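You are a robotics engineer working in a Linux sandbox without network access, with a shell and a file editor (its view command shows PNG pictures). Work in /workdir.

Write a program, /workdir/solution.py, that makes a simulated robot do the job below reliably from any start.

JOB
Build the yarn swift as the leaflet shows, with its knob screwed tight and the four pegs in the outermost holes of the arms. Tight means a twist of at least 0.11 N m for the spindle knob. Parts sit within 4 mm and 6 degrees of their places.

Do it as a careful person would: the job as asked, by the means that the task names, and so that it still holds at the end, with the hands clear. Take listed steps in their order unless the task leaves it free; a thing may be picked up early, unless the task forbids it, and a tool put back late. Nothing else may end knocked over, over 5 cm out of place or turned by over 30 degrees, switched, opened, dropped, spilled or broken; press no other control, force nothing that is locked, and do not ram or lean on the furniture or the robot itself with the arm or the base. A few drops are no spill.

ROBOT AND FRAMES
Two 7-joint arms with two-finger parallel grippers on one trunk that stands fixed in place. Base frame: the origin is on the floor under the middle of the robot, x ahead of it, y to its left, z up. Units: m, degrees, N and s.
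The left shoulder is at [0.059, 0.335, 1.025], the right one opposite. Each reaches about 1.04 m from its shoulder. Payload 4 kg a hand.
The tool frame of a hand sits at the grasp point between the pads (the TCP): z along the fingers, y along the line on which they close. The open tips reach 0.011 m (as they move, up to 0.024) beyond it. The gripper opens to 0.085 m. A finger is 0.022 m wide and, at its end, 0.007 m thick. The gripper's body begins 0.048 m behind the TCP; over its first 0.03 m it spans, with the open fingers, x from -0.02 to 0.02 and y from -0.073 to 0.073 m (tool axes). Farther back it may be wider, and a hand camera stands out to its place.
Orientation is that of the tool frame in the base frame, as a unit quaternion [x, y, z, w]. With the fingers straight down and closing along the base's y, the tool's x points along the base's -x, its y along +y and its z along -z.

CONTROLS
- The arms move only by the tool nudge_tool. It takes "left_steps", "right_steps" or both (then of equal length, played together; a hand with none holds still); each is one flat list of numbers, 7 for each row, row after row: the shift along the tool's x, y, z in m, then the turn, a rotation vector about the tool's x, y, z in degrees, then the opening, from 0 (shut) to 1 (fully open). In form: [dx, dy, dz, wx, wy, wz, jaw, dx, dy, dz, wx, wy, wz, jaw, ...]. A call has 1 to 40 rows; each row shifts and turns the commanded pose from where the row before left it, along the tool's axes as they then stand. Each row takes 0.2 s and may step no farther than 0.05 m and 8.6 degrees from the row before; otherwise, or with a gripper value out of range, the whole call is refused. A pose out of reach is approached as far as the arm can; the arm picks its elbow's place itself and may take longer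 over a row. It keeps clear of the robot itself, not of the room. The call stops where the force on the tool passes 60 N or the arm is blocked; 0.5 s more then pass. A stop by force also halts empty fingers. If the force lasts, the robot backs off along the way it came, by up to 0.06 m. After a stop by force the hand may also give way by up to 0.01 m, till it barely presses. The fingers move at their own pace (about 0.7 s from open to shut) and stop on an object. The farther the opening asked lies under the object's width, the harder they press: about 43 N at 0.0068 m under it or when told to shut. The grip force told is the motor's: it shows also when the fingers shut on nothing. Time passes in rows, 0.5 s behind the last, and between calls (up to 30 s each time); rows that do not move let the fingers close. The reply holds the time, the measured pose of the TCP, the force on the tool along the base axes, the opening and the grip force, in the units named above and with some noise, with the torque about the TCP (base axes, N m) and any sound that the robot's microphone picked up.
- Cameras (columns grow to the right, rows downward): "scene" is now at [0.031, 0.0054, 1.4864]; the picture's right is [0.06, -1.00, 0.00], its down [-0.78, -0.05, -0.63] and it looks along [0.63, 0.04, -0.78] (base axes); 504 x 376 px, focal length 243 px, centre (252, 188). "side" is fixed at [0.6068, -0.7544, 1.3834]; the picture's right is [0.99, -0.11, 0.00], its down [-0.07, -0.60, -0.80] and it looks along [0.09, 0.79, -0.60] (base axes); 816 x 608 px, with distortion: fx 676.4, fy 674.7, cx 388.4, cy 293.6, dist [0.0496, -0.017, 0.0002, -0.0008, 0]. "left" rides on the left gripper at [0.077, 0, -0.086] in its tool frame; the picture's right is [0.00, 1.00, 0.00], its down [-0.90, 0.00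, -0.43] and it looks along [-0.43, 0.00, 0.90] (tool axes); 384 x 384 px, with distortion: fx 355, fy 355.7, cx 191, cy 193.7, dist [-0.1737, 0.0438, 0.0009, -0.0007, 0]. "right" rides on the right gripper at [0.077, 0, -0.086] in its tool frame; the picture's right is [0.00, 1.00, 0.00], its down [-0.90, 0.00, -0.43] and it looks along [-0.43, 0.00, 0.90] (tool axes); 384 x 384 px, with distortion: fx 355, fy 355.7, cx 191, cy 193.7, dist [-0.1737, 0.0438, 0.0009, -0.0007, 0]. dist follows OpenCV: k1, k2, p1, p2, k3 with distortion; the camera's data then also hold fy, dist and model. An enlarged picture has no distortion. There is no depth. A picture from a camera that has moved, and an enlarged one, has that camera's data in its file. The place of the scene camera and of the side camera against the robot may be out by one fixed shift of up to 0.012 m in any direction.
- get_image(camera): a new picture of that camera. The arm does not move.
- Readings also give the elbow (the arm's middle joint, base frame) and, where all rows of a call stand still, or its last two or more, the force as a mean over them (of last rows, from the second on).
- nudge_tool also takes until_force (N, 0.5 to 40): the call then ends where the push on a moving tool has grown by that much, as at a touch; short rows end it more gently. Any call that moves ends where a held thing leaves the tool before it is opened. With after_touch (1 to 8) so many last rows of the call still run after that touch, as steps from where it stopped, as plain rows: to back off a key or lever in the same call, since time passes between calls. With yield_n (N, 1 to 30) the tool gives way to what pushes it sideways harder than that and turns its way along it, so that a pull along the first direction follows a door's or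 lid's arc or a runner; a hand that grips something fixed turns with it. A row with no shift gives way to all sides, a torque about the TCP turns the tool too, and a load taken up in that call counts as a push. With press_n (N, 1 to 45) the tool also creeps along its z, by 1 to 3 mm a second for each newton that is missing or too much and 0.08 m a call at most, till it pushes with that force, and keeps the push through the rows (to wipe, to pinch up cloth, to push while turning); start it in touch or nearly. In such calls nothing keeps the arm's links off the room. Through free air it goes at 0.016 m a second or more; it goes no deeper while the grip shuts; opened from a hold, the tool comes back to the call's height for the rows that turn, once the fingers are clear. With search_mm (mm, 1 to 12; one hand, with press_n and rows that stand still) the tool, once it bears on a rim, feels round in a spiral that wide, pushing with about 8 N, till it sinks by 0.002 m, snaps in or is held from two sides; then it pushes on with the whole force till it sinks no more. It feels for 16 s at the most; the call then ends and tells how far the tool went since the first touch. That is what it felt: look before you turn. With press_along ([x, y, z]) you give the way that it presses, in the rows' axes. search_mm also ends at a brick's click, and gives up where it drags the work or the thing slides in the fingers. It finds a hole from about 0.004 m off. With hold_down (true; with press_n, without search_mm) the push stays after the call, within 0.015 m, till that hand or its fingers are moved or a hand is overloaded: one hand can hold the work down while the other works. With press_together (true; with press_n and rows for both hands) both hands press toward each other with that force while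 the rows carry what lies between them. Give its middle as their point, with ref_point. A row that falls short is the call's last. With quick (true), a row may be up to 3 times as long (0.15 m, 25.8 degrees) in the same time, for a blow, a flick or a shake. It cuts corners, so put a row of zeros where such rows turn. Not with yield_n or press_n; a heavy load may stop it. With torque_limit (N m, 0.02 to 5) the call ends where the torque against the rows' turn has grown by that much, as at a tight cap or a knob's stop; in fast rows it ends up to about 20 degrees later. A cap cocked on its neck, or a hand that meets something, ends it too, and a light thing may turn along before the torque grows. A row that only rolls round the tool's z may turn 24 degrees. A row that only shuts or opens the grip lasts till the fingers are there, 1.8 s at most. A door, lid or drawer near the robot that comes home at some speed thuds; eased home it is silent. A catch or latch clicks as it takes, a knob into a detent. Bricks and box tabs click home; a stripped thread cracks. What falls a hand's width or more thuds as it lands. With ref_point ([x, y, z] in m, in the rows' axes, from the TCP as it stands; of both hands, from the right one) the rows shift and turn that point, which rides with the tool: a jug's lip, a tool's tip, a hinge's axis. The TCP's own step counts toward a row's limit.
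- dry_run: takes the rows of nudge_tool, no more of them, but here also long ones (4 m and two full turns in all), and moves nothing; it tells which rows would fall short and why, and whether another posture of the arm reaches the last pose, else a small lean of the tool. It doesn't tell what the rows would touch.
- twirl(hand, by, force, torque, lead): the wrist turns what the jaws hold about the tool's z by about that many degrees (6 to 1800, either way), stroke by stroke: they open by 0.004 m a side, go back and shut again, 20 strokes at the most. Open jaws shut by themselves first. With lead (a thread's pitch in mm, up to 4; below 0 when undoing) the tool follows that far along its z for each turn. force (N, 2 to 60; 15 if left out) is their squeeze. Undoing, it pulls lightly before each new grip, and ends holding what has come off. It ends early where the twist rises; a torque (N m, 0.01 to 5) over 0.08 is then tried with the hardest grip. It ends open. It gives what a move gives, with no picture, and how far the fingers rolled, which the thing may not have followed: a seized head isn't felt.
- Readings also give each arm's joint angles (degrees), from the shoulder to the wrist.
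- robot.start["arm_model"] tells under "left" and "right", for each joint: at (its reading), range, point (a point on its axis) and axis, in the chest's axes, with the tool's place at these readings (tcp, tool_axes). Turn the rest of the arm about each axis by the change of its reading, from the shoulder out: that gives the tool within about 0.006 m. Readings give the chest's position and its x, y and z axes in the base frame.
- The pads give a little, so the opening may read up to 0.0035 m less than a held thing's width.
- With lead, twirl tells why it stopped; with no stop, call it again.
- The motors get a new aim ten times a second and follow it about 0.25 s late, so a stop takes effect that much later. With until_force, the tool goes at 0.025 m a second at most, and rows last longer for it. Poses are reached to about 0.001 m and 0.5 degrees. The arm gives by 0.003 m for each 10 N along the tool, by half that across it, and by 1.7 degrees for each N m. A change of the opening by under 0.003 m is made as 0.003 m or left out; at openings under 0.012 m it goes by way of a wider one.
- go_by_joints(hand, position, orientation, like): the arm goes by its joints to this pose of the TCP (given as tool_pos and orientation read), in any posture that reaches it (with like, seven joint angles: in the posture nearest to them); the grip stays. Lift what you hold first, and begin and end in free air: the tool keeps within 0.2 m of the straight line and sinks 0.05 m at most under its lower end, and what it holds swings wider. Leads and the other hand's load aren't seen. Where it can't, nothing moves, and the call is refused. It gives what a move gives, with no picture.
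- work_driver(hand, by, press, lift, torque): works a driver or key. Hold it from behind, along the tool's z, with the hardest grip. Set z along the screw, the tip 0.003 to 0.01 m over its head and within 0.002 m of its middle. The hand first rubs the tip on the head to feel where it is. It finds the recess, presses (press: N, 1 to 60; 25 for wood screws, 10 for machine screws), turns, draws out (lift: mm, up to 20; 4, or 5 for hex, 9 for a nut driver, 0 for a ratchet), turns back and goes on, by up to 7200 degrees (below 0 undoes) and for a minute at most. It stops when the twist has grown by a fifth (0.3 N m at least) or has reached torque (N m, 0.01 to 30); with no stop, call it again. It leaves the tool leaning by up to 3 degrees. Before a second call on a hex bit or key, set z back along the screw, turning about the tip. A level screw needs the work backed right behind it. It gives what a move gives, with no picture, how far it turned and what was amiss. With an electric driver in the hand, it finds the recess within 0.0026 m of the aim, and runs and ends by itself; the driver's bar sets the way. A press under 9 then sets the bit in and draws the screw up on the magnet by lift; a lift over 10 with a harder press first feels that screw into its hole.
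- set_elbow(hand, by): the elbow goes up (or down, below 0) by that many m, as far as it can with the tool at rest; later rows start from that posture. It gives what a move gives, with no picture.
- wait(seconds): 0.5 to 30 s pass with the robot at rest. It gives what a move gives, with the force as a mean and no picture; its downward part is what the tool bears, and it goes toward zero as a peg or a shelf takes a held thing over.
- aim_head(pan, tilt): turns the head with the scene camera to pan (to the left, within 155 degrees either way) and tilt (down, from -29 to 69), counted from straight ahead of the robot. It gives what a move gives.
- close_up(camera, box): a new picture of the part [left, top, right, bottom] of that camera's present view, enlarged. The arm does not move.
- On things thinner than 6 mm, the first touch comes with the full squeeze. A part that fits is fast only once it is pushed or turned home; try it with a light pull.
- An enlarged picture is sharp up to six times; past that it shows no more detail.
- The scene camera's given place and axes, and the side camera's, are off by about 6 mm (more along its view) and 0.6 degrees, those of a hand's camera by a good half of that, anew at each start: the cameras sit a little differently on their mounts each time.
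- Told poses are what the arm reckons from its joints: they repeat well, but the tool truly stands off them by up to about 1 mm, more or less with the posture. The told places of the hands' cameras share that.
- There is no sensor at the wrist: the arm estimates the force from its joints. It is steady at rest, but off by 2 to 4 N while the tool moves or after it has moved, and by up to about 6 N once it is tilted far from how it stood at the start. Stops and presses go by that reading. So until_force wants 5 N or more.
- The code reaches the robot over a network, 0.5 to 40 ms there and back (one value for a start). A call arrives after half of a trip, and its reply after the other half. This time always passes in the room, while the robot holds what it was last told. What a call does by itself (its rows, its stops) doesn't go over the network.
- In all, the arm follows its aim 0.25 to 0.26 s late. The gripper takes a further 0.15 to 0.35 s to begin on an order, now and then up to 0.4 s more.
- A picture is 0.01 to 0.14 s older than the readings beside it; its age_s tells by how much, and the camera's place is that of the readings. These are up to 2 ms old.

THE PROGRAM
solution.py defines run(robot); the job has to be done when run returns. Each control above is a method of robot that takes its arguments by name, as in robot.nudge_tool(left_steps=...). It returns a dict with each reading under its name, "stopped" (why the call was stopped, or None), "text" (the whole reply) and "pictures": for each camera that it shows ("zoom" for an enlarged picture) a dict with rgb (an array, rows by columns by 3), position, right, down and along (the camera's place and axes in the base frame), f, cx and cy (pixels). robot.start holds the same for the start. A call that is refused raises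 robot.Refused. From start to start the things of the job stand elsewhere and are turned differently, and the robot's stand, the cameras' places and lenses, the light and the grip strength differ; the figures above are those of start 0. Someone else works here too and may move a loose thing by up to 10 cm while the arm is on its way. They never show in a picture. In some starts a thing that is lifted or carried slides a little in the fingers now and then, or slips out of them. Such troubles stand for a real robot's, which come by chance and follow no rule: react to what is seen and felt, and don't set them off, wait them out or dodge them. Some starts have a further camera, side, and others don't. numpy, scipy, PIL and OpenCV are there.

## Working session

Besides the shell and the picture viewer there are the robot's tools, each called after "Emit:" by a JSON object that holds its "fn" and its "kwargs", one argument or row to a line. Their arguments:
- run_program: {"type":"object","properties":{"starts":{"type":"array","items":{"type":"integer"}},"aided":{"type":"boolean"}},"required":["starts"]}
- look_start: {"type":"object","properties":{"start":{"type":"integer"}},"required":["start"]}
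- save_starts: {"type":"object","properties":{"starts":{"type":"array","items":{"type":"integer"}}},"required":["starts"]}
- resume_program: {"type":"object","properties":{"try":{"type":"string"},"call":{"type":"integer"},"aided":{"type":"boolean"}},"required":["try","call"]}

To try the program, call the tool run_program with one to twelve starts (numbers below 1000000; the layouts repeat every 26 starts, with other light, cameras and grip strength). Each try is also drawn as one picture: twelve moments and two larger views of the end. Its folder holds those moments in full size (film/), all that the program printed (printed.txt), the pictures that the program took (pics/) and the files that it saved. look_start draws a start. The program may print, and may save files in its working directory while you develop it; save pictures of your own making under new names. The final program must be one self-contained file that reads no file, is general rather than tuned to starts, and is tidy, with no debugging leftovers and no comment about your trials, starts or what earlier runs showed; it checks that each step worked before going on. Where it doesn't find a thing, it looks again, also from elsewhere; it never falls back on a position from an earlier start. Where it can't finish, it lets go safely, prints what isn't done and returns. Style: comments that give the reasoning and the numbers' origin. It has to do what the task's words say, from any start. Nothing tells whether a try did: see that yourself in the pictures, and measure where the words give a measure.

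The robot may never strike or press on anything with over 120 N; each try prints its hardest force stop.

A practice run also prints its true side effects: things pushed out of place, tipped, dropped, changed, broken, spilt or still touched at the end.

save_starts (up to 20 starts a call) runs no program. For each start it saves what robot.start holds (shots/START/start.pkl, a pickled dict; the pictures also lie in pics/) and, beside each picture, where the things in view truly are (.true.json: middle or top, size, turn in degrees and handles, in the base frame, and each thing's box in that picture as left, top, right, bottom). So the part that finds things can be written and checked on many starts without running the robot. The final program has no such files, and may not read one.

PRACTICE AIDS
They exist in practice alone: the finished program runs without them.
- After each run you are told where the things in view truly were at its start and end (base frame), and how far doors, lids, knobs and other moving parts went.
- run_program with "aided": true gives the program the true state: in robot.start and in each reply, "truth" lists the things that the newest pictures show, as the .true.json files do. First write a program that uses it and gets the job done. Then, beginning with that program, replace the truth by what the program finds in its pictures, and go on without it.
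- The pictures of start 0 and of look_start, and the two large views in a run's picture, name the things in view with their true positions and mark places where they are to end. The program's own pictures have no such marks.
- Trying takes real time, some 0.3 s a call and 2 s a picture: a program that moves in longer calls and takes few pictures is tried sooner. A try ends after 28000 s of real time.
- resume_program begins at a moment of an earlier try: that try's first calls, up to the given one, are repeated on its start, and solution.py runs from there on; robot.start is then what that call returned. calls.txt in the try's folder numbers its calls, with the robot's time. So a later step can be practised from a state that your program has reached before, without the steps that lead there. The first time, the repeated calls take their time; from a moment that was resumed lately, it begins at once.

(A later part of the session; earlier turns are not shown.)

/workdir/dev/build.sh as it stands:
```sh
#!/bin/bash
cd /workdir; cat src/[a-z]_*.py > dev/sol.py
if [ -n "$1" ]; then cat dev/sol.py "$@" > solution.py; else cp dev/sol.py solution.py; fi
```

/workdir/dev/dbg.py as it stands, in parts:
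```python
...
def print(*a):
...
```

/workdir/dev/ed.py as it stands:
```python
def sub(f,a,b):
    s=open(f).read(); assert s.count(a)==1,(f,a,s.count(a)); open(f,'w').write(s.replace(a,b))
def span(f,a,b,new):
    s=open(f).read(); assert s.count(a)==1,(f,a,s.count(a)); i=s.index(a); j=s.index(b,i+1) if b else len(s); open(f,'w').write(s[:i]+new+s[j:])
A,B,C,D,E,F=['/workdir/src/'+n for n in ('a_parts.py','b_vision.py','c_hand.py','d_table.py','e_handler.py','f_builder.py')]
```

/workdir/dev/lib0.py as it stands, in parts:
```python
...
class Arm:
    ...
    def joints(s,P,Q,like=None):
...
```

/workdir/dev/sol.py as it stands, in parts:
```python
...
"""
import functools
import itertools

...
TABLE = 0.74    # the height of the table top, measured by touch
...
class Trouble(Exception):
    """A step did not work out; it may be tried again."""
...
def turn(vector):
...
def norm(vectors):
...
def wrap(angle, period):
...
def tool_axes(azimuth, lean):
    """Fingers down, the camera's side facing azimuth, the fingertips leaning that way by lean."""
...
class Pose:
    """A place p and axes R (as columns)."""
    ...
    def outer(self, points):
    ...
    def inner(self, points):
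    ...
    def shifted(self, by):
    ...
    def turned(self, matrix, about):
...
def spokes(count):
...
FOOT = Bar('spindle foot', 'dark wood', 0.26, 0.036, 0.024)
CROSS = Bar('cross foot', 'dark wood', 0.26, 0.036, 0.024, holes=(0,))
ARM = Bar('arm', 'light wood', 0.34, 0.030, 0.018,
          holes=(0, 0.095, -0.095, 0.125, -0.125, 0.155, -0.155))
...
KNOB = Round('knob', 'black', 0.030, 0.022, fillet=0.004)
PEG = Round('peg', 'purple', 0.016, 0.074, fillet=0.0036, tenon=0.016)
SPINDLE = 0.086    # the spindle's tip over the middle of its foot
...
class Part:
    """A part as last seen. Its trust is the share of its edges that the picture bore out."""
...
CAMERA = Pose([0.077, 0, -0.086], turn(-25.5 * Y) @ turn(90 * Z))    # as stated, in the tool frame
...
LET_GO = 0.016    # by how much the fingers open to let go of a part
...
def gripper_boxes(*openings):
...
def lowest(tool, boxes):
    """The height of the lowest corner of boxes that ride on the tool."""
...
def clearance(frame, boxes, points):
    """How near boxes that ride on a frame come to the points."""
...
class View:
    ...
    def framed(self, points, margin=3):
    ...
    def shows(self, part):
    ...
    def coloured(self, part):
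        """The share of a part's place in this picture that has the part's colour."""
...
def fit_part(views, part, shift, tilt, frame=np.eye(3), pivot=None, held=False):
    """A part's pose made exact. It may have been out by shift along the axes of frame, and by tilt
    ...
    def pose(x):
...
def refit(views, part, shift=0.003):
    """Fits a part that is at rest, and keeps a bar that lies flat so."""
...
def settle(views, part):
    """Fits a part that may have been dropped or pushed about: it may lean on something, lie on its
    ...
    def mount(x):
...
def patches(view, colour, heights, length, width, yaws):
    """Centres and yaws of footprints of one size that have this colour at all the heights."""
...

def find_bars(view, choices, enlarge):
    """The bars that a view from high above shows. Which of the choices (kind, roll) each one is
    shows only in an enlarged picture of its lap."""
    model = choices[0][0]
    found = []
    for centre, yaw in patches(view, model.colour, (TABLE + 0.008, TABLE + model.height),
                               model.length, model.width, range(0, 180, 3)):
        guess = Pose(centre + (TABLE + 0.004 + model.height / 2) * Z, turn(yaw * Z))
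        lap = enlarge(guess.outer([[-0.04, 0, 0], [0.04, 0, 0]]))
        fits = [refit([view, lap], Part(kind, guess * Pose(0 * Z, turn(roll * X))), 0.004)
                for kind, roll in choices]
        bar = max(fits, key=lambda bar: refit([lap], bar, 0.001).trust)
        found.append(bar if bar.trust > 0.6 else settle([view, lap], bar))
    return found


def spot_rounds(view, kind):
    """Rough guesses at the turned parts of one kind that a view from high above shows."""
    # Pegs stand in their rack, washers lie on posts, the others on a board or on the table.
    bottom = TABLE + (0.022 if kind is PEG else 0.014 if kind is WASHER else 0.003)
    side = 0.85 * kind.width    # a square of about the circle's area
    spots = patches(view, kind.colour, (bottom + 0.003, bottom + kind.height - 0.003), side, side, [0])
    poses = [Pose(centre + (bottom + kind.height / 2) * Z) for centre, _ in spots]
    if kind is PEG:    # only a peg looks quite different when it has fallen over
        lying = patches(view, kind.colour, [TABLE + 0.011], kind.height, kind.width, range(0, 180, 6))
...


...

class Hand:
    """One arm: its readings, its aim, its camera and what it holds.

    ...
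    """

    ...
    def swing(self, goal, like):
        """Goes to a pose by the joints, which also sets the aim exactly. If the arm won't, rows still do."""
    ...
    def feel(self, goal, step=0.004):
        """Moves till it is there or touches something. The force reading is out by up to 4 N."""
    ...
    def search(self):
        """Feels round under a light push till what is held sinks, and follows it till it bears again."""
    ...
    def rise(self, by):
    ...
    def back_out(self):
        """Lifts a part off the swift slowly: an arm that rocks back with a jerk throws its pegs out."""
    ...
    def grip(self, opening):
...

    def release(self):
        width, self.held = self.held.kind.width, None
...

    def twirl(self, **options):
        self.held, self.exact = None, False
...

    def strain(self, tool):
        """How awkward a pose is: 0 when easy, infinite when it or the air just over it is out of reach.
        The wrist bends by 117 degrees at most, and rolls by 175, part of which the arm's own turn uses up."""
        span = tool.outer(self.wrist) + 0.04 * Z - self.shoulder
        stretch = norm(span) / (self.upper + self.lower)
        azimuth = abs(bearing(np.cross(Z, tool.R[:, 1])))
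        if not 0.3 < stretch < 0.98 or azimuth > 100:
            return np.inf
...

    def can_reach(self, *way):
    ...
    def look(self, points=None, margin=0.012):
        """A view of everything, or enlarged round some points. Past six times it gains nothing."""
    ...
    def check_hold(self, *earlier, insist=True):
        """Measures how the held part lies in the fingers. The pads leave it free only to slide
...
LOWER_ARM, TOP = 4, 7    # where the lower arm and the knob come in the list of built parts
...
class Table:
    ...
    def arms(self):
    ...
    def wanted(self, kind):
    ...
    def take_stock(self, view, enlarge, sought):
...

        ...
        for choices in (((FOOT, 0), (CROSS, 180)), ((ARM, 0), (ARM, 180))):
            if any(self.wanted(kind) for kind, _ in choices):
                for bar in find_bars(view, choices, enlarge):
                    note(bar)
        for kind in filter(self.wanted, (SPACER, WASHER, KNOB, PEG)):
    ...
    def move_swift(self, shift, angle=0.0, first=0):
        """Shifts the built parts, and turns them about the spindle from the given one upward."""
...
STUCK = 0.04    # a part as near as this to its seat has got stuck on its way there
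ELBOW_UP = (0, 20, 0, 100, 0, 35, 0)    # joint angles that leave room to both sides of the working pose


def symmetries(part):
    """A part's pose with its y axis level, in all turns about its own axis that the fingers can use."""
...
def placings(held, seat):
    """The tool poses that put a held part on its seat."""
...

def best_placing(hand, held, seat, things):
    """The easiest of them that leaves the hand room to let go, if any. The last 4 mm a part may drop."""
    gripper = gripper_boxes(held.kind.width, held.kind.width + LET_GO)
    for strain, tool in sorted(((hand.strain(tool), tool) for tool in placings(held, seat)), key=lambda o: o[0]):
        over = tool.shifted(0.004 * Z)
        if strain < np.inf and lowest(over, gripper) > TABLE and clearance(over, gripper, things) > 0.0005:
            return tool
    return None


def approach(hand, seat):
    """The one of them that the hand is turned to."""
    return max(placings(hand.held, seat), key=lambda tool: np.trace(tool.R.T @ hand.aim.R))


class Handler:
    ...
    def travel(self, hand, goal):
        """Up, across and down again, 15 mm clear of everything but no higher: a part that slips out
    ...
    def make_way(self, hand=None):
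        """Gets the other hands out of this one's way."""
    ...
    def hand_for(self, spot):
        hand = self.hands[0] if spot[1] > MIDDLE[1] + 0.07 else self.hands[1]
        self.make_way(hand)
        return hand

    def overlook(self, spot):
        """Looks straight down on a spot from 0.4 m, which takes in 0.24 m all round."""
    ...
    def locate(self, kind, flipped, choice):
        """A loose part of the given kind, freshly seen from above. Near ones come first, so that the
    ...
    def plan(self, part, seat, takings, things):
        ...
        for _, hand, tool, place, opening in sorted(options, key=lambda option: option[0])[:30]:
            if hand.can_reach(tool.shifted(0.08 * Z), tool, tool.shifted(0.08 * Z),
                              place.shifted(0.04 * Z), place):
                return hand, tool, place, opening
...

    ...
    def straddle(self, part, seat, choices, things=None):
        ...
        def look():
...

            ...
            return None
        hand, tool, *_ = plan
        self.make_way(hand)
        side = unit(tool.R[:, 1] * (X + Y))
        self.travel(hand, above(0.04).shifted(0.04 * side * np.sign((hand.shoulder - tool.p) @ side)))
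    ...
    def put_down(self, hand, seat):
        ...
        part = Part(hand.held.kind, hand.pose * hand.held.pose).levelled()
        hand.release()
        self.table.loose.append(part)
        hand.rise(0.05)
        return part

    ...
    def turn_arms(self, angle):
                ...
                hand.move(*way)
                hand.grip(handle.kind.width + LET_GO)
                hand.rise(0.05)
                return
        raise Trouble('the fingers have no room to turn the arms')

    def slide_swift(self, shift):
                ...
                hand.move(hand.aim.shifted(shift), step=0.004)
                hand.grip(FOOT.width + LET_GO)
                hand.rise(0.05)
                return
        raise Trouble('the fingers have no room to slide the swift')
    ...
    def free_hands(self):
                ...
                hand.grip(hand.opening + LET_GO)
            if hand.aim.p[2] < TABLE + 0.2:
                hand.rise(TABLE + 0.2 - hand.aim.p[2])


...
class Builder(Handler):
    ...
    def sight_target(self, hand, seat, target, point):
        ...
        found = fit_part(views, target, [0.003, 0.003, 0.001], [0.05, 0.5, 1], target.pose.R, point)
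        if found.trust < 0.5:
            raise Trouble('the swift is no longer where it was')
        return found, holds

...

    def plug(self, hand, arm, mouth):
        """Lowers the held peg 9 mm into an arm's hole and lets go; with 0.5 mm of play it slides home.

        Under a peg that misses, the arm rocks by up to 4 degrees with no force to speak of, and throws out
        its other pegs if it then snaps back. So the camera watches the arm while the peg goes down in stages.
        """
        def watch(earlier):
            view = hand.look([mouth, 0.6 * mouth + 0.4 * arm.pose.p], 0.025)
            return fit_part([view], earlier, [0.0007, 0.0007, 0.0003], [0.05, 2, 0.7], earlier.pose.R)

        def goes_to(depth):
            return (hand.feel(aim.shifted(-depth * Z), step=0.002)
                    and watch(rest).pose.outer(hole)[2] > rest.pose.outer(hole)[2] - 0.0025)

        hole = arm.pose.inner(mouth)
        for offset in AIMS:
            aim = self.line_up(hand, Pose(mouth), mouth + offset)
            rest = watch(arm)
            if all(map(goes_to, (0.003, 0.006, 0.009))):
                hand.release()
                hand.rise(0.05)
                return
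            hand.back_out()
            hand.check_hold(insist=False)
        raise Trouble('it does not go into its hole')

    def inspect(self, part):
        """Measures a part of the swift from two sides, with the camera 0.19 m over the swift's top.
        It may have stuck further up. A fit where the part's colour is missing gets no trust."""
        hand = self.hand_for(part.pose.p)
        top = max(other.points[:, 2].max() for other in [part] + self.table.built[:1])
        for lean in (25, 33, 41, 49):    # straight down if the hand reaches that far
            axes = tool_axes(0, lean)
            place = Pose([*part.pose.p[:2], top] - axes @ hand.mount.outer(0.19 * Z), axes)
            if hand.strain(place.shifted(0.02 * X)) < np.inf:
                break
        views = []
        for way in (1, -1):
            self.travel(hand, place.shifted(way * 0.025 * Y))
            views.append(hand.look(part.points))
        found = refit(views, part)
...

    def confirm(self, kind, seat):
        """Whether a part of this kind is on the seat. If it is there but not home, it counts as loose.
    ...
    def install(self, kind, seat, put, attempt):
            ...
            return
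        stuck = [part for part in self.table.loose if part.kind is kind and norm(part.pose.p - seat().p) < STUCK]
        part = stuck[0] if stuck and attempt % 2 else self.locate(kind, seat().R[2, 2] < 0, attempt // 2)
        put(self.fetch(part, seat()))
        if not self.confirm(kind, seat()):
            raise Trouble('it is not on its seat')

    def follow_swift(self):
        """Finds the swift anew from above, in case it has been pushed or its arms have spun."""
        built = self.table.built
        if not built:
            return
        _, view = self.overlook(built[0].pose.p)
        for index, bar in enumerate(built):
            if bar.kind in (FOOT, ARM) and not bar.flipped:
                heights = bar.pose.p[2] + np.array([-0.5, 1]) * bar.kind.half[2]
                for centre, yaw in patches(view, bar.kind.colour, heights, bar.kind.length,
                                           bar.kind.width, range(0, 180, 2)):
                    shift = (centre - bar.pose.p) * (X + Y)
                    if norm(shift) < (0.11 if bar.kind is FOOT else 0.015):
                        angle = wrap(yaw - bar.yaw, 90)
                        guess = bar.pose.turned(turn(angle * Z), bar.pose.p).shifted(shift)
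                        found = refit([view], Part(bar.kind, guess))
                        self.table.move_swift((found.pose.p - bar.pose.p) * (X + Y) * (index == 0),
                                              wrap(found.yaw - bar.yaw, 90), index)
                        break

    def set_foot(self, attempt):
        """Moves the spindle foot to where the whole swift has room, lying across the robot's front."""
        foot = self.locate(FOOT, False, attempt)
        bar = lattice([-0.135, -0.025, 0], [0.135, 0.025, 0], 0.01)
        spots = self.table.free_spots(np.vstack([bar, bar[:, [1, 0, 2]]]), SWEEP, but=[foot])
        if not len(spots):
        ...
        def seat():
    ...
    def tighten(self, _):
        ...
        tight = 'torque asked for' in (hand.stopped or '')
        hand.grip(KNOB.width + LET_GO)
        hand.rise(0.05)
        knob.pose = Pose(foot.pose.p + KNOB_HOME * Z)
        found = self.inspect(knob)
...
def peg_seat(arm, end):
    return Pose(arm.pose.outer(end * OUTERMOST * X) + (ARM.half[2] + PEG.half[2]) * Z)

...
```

View /workdir/pics/m.png

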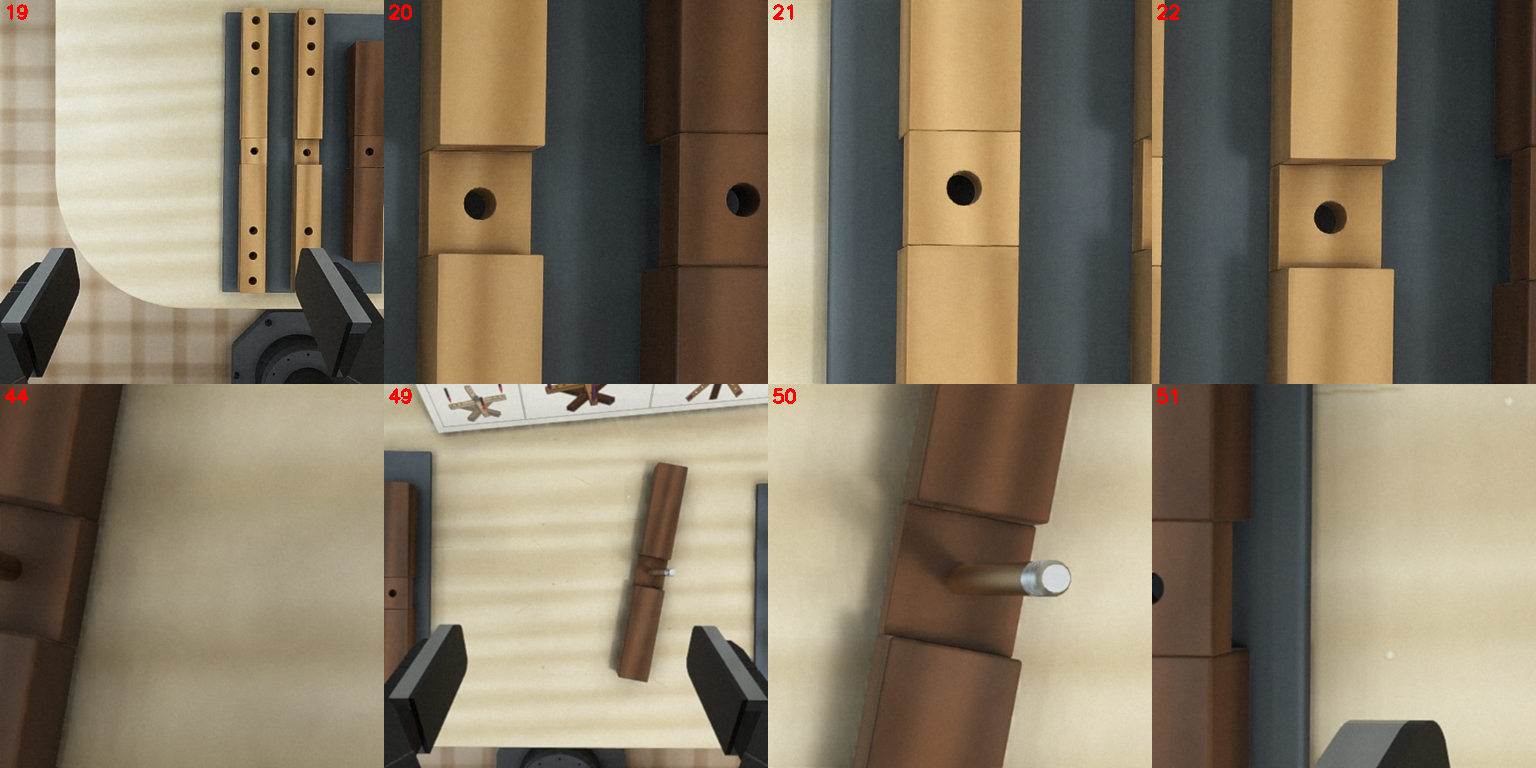

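```bash
cd /workdir; ls -l --time-style=full-iso runs/032_*/log.pkl runs/032_*/states.pkl runs/031_start18/log.pkl | cut -c24-; tail -2 runs/032_*/printed.txt; cd dev; cat > v2.py <<'E'
from u1 import *
import glob,os
for d in ['032_start6','032_start13','032_start14','032_start25','024_start18']+[os.path.basename(p) for p in sorted(glob.glob('/workdir/runs/02[0-3]_*'))][:6]:
    if not os.path.exists(f'/workdir/runs/{d}/log.pkl'): continue
    log=load(d); out=[]
    for c in range(15,60):
        n,kw,r=log[c]
        if n!='close_up' or kw['box']==[0,0,384,384] or 'truth' not in r: continue
        v=view_at(log,c)
        for name,z in(('spindle foot',-.037),('cross foot',0)):
            for ce,yaw,tilt in truth(log,c,name):
                p=np.array(ce)+z*Z; tip=p+SPINDLE*Z
                if v.framed(np.array([p,tip]),30).all() and v.camera.p[2]>1.1:
                    out.append(f"{name[0]}{fit_part([v],Part(Tip,Pose(tip)),[.004,.004,.003],.01).trust:.2f}")
    print(d,*out)
r=log[0][2]['arm_model']['left']; s,e,w=np.array(r['point'])[[1,3,5]]; print(norm(e-s),norm(w-e),norm(r['tcp']-w))
E
python3 v2.py
```

```text
t  7869362 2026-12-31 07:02:20.436245387 +0000 runs/031_start18/log.pkl
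t 66258049 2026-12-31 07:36:40.464320679 +0000 runs/032_start13/log.pkl
t  1768044 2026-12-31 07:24:22.146426361 +0000 runs/032_start13/states.pkl
t 60482688 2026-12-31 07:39:48.992327570 +0000 runs/032_start14/log.pkl
t  2179785 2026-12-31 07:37:11.516003203 +0000 runs/032_start14/states.pkl
t 90184326 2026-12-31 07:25:05.120295265 +0000 runs/032_start25/log.pkl
t   407264 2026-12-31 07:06:51.811694276 +0000 runs/032_start25/states.pkl
t 50917120 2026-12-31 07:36:08.220319501 +0000 runs/032_start6/log.pkl
t  2179207 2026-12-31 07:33:43.308314204 +0000 runs/032_start6/states.pkl
032_start6 c0.20 c0.19 s0.46 c0.23 s0.44 s0.71
032_start13 c0.33 s0.29 s0.37
032_start14 c0.14 s0.92 s0.24
032_start25 c0.35 s0.76 s1.00
024_start18 c0.12 c0.14 s0.94 s0.62
020_start0 c0.00 c0.17 s0.79 s0.83 s0.81
020_start6 c0.24 c0.23 s0.42 c0.19 s0.73 s0.69 s0.37
020_start9 c0.37 s0.47 s0.88 s0.94 s0.96
021_start0 c0.00 s0.50 c0.20 s0.73 s0.77
021_start11 c0.12 s0.94 s0.83
021_start13 c0.15 s0.29 s0.37
0.4207263243487386 0.314415282707441 0.3095000646203487tail: option used in invalid context -- 2
```

```bash
cd /workdir/dev; cat > v2.py <<'E'
from u1 import *
import glob,os,re
for d in ['032_start6','032_start13','032_start14','032_start25','024_start18','020_start0','020_start9','021_start11']:
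    log=load(d); out=[]
    ms=[Pose(CAMERA.p+np.array(re.findall(r'-?[\d.]+',l.split('True')[1]),float)/1000,CAMERA.R) for l in open(f'/workdir/runs/{d}/detail.txt') if 'mount True' in l]
    for c in range(15,60):
        n,kw,r=log[c]
        if n!='close_up' or kw['box']==[0,0,384,384] or 'truth' not in r: continue
        v=view_at(log,c,ms[kw['camera']=='right'])
        for name,z in(('spindle foot',-.037),('cross foot',0)):
            for ce,yaw,tilt in truth(log,c,name):
                p=np.array(ce)+z*Z; tip=p+SPINDLE*Z
                if v.framed(np.array([p]),3).all() and v.camera.p[2]>1.1:
                    f=[refit([v],Part(k,Pose(p,turn(yaw*Z)@turn(ro*X))),.002) for k,ro in((FOOT,0),(CROSS,180))]
                    t=fit_part([v],Part(Tip,Pose(f[0].pose.outer(SPINDLE*Z))),[.002,.002,.002],.01).trust
                    out.append(f"{name[0]}{'*'*int(not v.framed(np.array([p]),90).all())} {f[0].trust:.2f}/{f[1].trust:.2f}/{t:.2f};")
    print(d,*out)
E
python3 v2.py
```

```text
032_start6 c 0.68/0.65/0.12; c 0.42/0.47/0.17; s 0.71/0.44/1.00; c 0.42/0.57/0.19; s 0.69/0.37/0.78; s 0.83/0.40/0.71;
032_start13 c* 0.90/0.60/0.00; c 0.65/0.67/0.33; s 0.44/0.33/0.96; s 0.75/0.35/0.00; s 0.79/0.39/0.90;
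032_start14 c 0.57/0.84/0.29; s 0.58/0.39/0.88; c* 0.65/0.55/0.00; s 0.50/0.24/0.00; s 0.81/0.41/0.63;
032_start25 c* 0.63/0.46/0.00; c 0.60/0.75/0.12; s 0.72/0.48/0.76; s* 0.90/0.78/0.00; s 0.67/0.32/1.00; c* 0.69/0.55/0.00;
024_start18 c 0.43/0.56/0.12; c 0.42/0.61/0.15; s 0.61/0.36/0.92; s 0.53/0.36/0.73; s 0.78/0.40/0.73;
020_start0 c 0.86/0.64/0.00; s 0.68/0.41/1.00; c 0.42/0.58/0.10; s 0.88/0.41/0.77; s 0.82/0.41/0.75; s 0.78/0.42/0.77;
020_start9 c* 0.62/0.56/0.00; c 0.60/0.78/0.33; s 0.68/0.41/0.98; s 0.74/0.43/0.88; s 0.76/0.43/0.94; s 0.76/0.39/0.98;
021_start11 c 0.76/0.72/0.10; s 0.97/0.49/0.94; s 0.68/0.35/0.00; s 0.79/0.46/0.83;
```

```bash
cd /workdir; cp -r src dev/src_v4; cat > /tmp/e1.py <<'E'
from ed import *
sub(A,'import functools\n','import contextlib\nimport functools\n')
span(B,'def find_bars(','def spot_rounds(','''def find_bars(view, choices, enlarge):
    """The bars whose laps a view from high above shows. Which of the choices (kind, roll) each one is
    shows only in an enlarged picture: the feet differ by the spindle's tip, the arms by their laps."""
    model = choices[0][0]
    found = []
    for centre, yaw in patches(view, model.colour, (TABLE + 0.008, TABLE + model.height),
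                               model.length, model.width, range(0, 180, 3)):
        guess = Pose(centre + (TABLE + 0.004 + model.height / 2) * Z, turn(yaw * Z))
        marks = guess.outer([-0.04 * X, 0.04 * X, SPINDLE * Z * (model is FOOT)])
        if not view.framed(marks, 20).all():
            continue
        lap = enlarge(marks)
        fits = [refit([view, lap], Part(kind, guess * Pose(0 * Z, turn(roll * X))), 0.004)
                for kind, roll in choices]
        if model is FOOT:
            tip = fit_part([lap], Part(Tip, fits[0].pose * Pose(SPINDLE * Z)), 0.0025, 0.01)
            bar = fits[0] if tip.trust > 0.5 else fits[1]
        else:
            bar = max(fits, key=lambda bar: refit([lap], bar, 0.001).trust)
        found.append(bar if bar.trust > 0.6 else settle([view, lap], bar))
    return found


''')
sub(D,'''            if any(self.wanted(kind) for kind, _ in choices):
                for bar in find_bars(view, choices, enlarge):
''','''            if choices := [(kind, roll) for kind, roll in choices if self.wanted(kind)]:
                for bar in find_bars(view, choices, enlarge):
''')
# hand
sub(C,'''class Hand:''','''ELBOW_UP = (0, 20, 0, 100, 0, 35, 0)    # joint angles that leave room to both sides of the working pose


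class Hand:''')
sub(E,'''ELBOW_UP = (0, 20, 0, 100, 0, 35, 0)    # joint angles that leave room to both sides of the working pose
''','')
span(C,'    def release(self):','    def twirl(','''    def let_go(self, kind):
        self.held = None
        self.grip(kind.width + LET_GO)
        self.come_up(self.aim.p[2] + 0.05)

    def come_up(self, height):
        """Rises to a height; with a joint at its end, that takes several goes. A steep lean can flip the
        wrist over, which leaves it no room to roll, so it is then turned back high over the table."""
        flipped = abs(self.joints[4]) > 130
        height = self.home.p[2] if flipped else height
        for _ in range(8):
            if self.aim.p[2] < height - 0.01:
                with contextlib.suppress(Trouble):
                    self.rise(height - self.aim.p[2])
        if flipped and self.aim.p[2] > height - 0.03:
            self.swing(self.home, ELBOW_UP)

''')
sub(C,'''        The wrist bends by 117 degrees at most, and rolls by 175, part of which the arm's own turn uses up."""''',
'''        The wrist bends by 117 degrees at most, and rolls by 175, part of which the arm's own turn uses up.
        The elbow's 145 degrees keep it 0.25 m from the shoulder."""''')
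sub(C,"if not 0.3 < stretch < 0.98 or azimuth > 100:","if stretch > 0.98 or norm(span[:2]) < 0.27 or azimuth > 100:")
sub(E,'''        hand.release()
        self.table.loose.append(part)
        hand.rise(0.05)
''','''        self.table.loose.append(part)
        hand.let_go(part.kind)
''')
sub(E,'''                hand.grip(handle.kind.width + LET_GO)
                hand.rise(0.05)
''','''                hand.let_go(handle.kind)
''')
sub(E,'''                hand.grip(FOOT.width + LET_GO)
                hand.rise(0.05)
''','''                hand.let_go(FOOT)
''')
sub(E,'''            if hand.aim.p[2] < TABLE + 0.2:
                hand.rise(TABLE + 0.2 - hand.aim.p[2])
''','''            hand.come_up(TABLE + 0.2)
''')
sub(F,'''                hand.release()
                hand.rise(0.05)
                return
            hand.search()''','''                hand.let_go(hand.held.kind)
                return
            hand.search()''')
sub(F,'''        hand.grip(KNOB.width + LET_GO)
        hand.rise(0.05)
''','''        hand.let_go(KNOB)
''')
sub(E,'''[:30]:
            if hand.can_reach(''','''[:30]:
            self.make_way(hand)
            if hand.can_reach(''')
sub(E,'''        hand, tool, *_ = plan
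        self.make_way(hand)
''','''        hand, tool, *_ = plan
''')
span(E,'def best_placing(','def approach(','''def best_placing(hand, held, seat, things):
    """The easiest of them that leaves the hand room to let go, if any. The last 4 mm a part may drop.
    On a peg, the fingers had better close along its seat's y axis, or they hide the arm from the camera."""
    def cost(tool):
        return hand.strain(tool) + 1.5 * (held.kind is PEG) * abs(tool.R[:, 1] @ seat.R[:, 0])

    gripper = gripper_boxes(held.kind.width, held.kind.width + LET_GO)
    for tool in sorted(placings(held, seat), key=cost):
        over = tool.shifted(0.004 * Z)
        if cost(tool) < np.inf and lowest(over, gripper) > TABLE and clearance(over, gripper, things) > 0.0005:
            return tool
    return None


''')
sub(F,'''    return Pose(arm.pose.outer(end * OUTERMOST * X) + (ARM.half[2] + PEG.half[2]) * Z)''',
'''    """Where a peg belongs, with its y axis along the arm."""
    middle = arm.pose.outer(end * OUTERMOST * X) + (ARM.half[2] + PEG.half[2]) * Z
    return Pose(middle, turn((arm.yaw + 90) * Z))''')
span(F,'    def plug(','    def confirm(','''    def plug(self, hand, arm, mouth):
        """Lowers the held peg 12 mm into an arm's hole and lets go; with 0.5 mm of play it slides home.

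        Under a peg that misses, the arm rocks by up to 4 degrees with no force to speak of, and throws out
        its other pegs if it then snaps back. So the camera watches the arm while the peg goes down in stages.
        """
        def watch(earlier):
            for points in ([mouth, (mouth + arm.pose.p) / 2], None):
                found = fit_part([hand.look(points, 0.025)], earlier, [0.0007, 0.0007, 0.0003],
                                 [0.05, 2, 0.7], earlier.pose.R)
                if found.trust > 0.5:
                    break
            return found

        def goes_to(depth):
            if not hand.feel(aim.shifted(-depth * Z), step=0.002):
                return False
            now = watch(rest)
            return now.trust > 0.5 and now.pose.outer(hole)[2] > rest.pose.outer(hole)[2] - 0.0025

        hole = arm.pose.inner(mouth)
        for offset in AIMS:
            aim = self.line_up(hand, Pose(mouth), mouth + offset)
            if (rest := watch(arm)).trust < 0.5:
                raise Trouble('the arm is not where it was')
            if all(map(goes_to, (0.003, 0.007, 0.012))):
                hand.let_go(PEG)
                return
            hand.back_out()
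            hand.check_hold(insist=False)
        raise Trouble('it does not go into its hole')

    def inspect(self, part):
        """Measures a part of the swift from two sides, with the camera 0.19 m over the swift's top.
        It may have stuck further up or askew. A fit where the part's colour is missing gets no trust."""
        hand = self.hand_for(part.pose.p)
        top = max(other.points[:, 2].max() for other in [part] + self.table.built[:1])
        for lean in (25, 33, 41, 49):    # straight down if the hand reaches that far
            axes = tool_axes(0, lean)
            place = Pose([*part.pose.p[:2], top] - axes @ hand.mount.outer(0.19 * Z), axes)
            if hand.strain(place.shifted(0.02 * X)) < np.inf:
                break
        views = []
        for way in (1, -1):
            self.travel(hand, place.shifted(way * 0.025 * Y))
            views.append(hand.look(part.points))
        found = refit(views, part)
        whole = hand.look()
        whole.white = hand.white
        if found.trust < 0.6:
            stuck = [refit(views, Part(part.kind, part.pose.shifted(0.012 * Z)), [0.003, 0.003, 0.01])]
            if isinstance(part.kind, Round):
                base = part.pose.outer(-part.kind.half[2] * Z)
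                for way in spokes(8):
                    askew = Part(part.kind, part.pose.turned(turn(16 * way), base).shifted(0.005 * Z))
                    stuck.append(fit_part(views + [whole], askew, [0.003, 0.003, 0.004], 5, pivot=base))
            best = max(stuck, key=lambda other: other.trust)
            found = best if best.trust > found.trust + 0.15 else found
        found.trust *= whole.coloured(found) > 0.4
        return found

''')
sub(F,'''        stuck = [part for part in self.table.loose if part.kind is kind and norm(part.pose.p - seat().p) < STUCK]
        part = stuck[0] if stuck and attempt % 2 else self.locate(kind, seat().R[2, 2] < 0, attempt // 2)
''','''        stuck = [part for part in self.table.loose
                 if part.kind is kind and part.trust > 0.45 and norm(part.pose.p - seat().p) < STUCK]
        part = stuck[0] if stuck else self.locate(kind, seat().R[2, 2] < 0, attempt // 2)
''')
span(F,'    def follow_swift(','    def set_foot(','''    def follow_swift(self):
        """Finds the swift anew from above, in case it has been pushed or its arms have spun."""
        def merit(angle):
            """How well the colours bear out a spin. Of two that look alike, the smaller is the likelier."""
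            spun = [Part(part.kind, part.pose.turned(turn(angle * Z), foot.pose.p))
                    for part in table.built if part.kind in (ARM, PEG)]
            return sum(map(view.coloured, spun)) - abs(angle) / 300

        table = self.table
        if not table.built:
            return
        foot = table.built[0]
        _, view = self.overlook(foot.pose.p)
        for centre, yaw in patches(view, FOOT.colour, TABLE + np.array([0.25, 1]) * FOOT.height,
                                   FOOT.length, FOOT.width, range(0, 180, 2)):
            guess = Pose(centre + foot.pose.p[2] * Z, turn((foot.yaw + wrap(yaw - foot.yaw, 90)) * Z))
            if norm(guess.p - foot.pose.p) < 0.11:
                found = refit([view], Part(FOOT, guess), 0.005)
                table.move_swift((found.pose.p - foot.pose.p) * (X + Y), wrap(found.yaw - foot.yaw, 90))
                break
        if arms := table.arms:
            table.move_swift(0 * Z, max(range(-180, 180, 3), key=merit), LOWER_ARM)
            table.move_swift(0 * Z, wrap(refit([view], arms[-1]).yaw - arms[-1].yaw, 90), LOWER_ARM)

''')
sub(F,'''        if found.trust < 0.5:
            raise Trouble('the swift is no longer where it was')
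''','''        if found.trust < 0.5:    # a brush of the fingers spins the arms by a few degrees
            found = fit_part(views, target, [0.004, 0.008, 0.001], [0.05, 0.5, 3], target.pose.R, point)
        if found.trust < 0.5:
            raise Trouble('the swift is no longer where it was')
''')
E
PYTHONPATH=dev python3 /tmp/e1.py && dev/build.sh && grep -n "release\|rise(0.05)" src/*.py dev/dbg.py dev/drop.py; cat dev/drop.py; cd dev; cat > v3.py <<'E'
from u1 import *
import re
def mounts(d): return [Pose(CAMERA.p+np.array(re.findall(r'-?[\d.]+',l.split('True')[1]),float)/1000,CAMERA.R) for l in open(f'/workdir/runs/{d}/detail.txt') if 'mount True' in l]
if __name__=='__main__':
  for d in ['032_start6','032_start14','032_start13']:
    log=load(d); j=np.array([[r['left_joint angles'][4],r['right_joint angles'][4]] for n,k,r in log[15:780] if 'left_joint angles' in r]); print(d,j.min(0),j.max(0))
  d='032_start13'; log=load(d); m=mounts(d)[1]
  for c,seat in((733,(.764,-.115)),(748,(.758,-.125)),(811,(.719,-.160)),(1059,(.722,-.158))):
    cs=[k for k in range(c-8,c+1) if log[k][0]=='close_up'][-3:]; *views,whole=[view_at(log,k,m) for k in cs]
    part=Part(PEG,Pose([*seat,.855])); base=part.pose.outer(-PEG.half[2]*Z); stuck=[]
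    for way in spokes(8):
        askew = Part(part.kind, part.pose.turned(turn(16 * way), base).shifted(0.005 * Z))
        stuck.append(fit_part(views + [whole], askew, [0.003, 0.003, 0.004], 5, pivot=base))
    b=max(stuck,key=lambda p:p.trust); print(c,b.pose.p*1000,b.tilt,b.trust,[t for t in truth(log,c,'yarn peg') if t[2]>5])
E
python3 v3.py
```

```text
# development only: drops parts on purpose while they are carried
DROP={}; SEED=0; LAST_STEP=99; _rng=None; _armed=[None]
_pick=Builder.pick
def pick(b,part,seat,choices):
    global _rng
    _rng=_rng or np.random.default_rng(SEED)
    plan=DROP.get(part.kind.name,[])
    _armed[0]=plan[0] if plan else None
    try: return _pick(b,part,seat,choices)
    finally: _armed[0]=None
Builder.pick=pick
_move=Hand.move
def move(h,*way,step=0.035,**o):
    if h.held and len(way)==5 and _armed[0] is not None:
        share=_armed[0]; DROP[h.held.kind.name].pop(0); _armed[0]=None
        if share>0:
            rows=h.rows(way,step,7); k=max(1,int(share*len(rows)))
            rows=[(r[:6]+[0.0 if i<k else (h.held.kind.width+.008)/WIDEST],a) for i,(r,a) in enumerate(rows[:k+3])]
            for f in range(0,len(rows),40): h.call('nudge_tool',**h.steps(rows[f:f+40]))
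            print('DROPPED at',rows[min(k,len(rows)-1)][1].p); h.exact=False
            h.read(h.call('nudge_tool',**h.steps([([0]*7,None)])))
            return
    return _move(h,*way,step=step,**o)
Hand.move=move
_persist2=Builder.persist
def persist(b,name,step):
    if _count[0]>LAST_STEP: raise Trouble('end of test')
    return _persist2(b,name,step)
Builder.persist=persist
_fetch=Builder.fetch
def fetch(b,part,seat):
    if part.tilt>8 or (part.kind is not PEG and part.pose.p[2]<0): print('  fetch',versus(part),'yaw %.0f'%bearing(part.pose.R[:,2]))
    return _fetch(b,part,seat)
Builder.fetch=fetch
032_start6 [-13.9 -37.8] [24.3 20.4]
032_start14 [-18.  -27.4] [17.3 24.5]
032_start13 [-15.3 -28.6] [12.2 33.7]
733 [ 750.43 -113.68  857.7 ] 17.045330149297367 0.3389830508474576 [([0.753, 0.089, 0.748], -126.0, 90), ([0.847, 0.119, 0.748], -123.0, 90), ([0.747, -0.126, 0.852], 155.0, 18)]
748 [ 743.71 -126.67  859.14] 18.63329561062757 0.9738219895287958 [([0.753, 0.089, 0.748], -126.0, 90), ([0.847, 0.119, 0.748], -123.0, 90), ([0.747, -0.126, 0.852], 155.0, 18)]
811 [ 702.21 -157.52  859.53] 22.140603010333646 0.9488636363636364 [([0.753, 0.089, 0.748], -126.0, 90), ([0.847, 0.119, 0.748], -123.0, 90), ([0.706, -0.158, 0.852], 134.0, 22)]
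1059 [ 702.2  -157.48  859.62] 22.107086778811635 0.9261363636363636 [([0.753, 0.089, 0.748], -126.0, 90), ([0.706, -0.158, 0.852], 134.0, 22)]
```

```bash
cd /workdir; df -h . | tail -1; dev/build.sh dev/dbg.py; python3 -c "import solution"
```

```text
/dev/vda        252G  4.5G   77G   6% /
```

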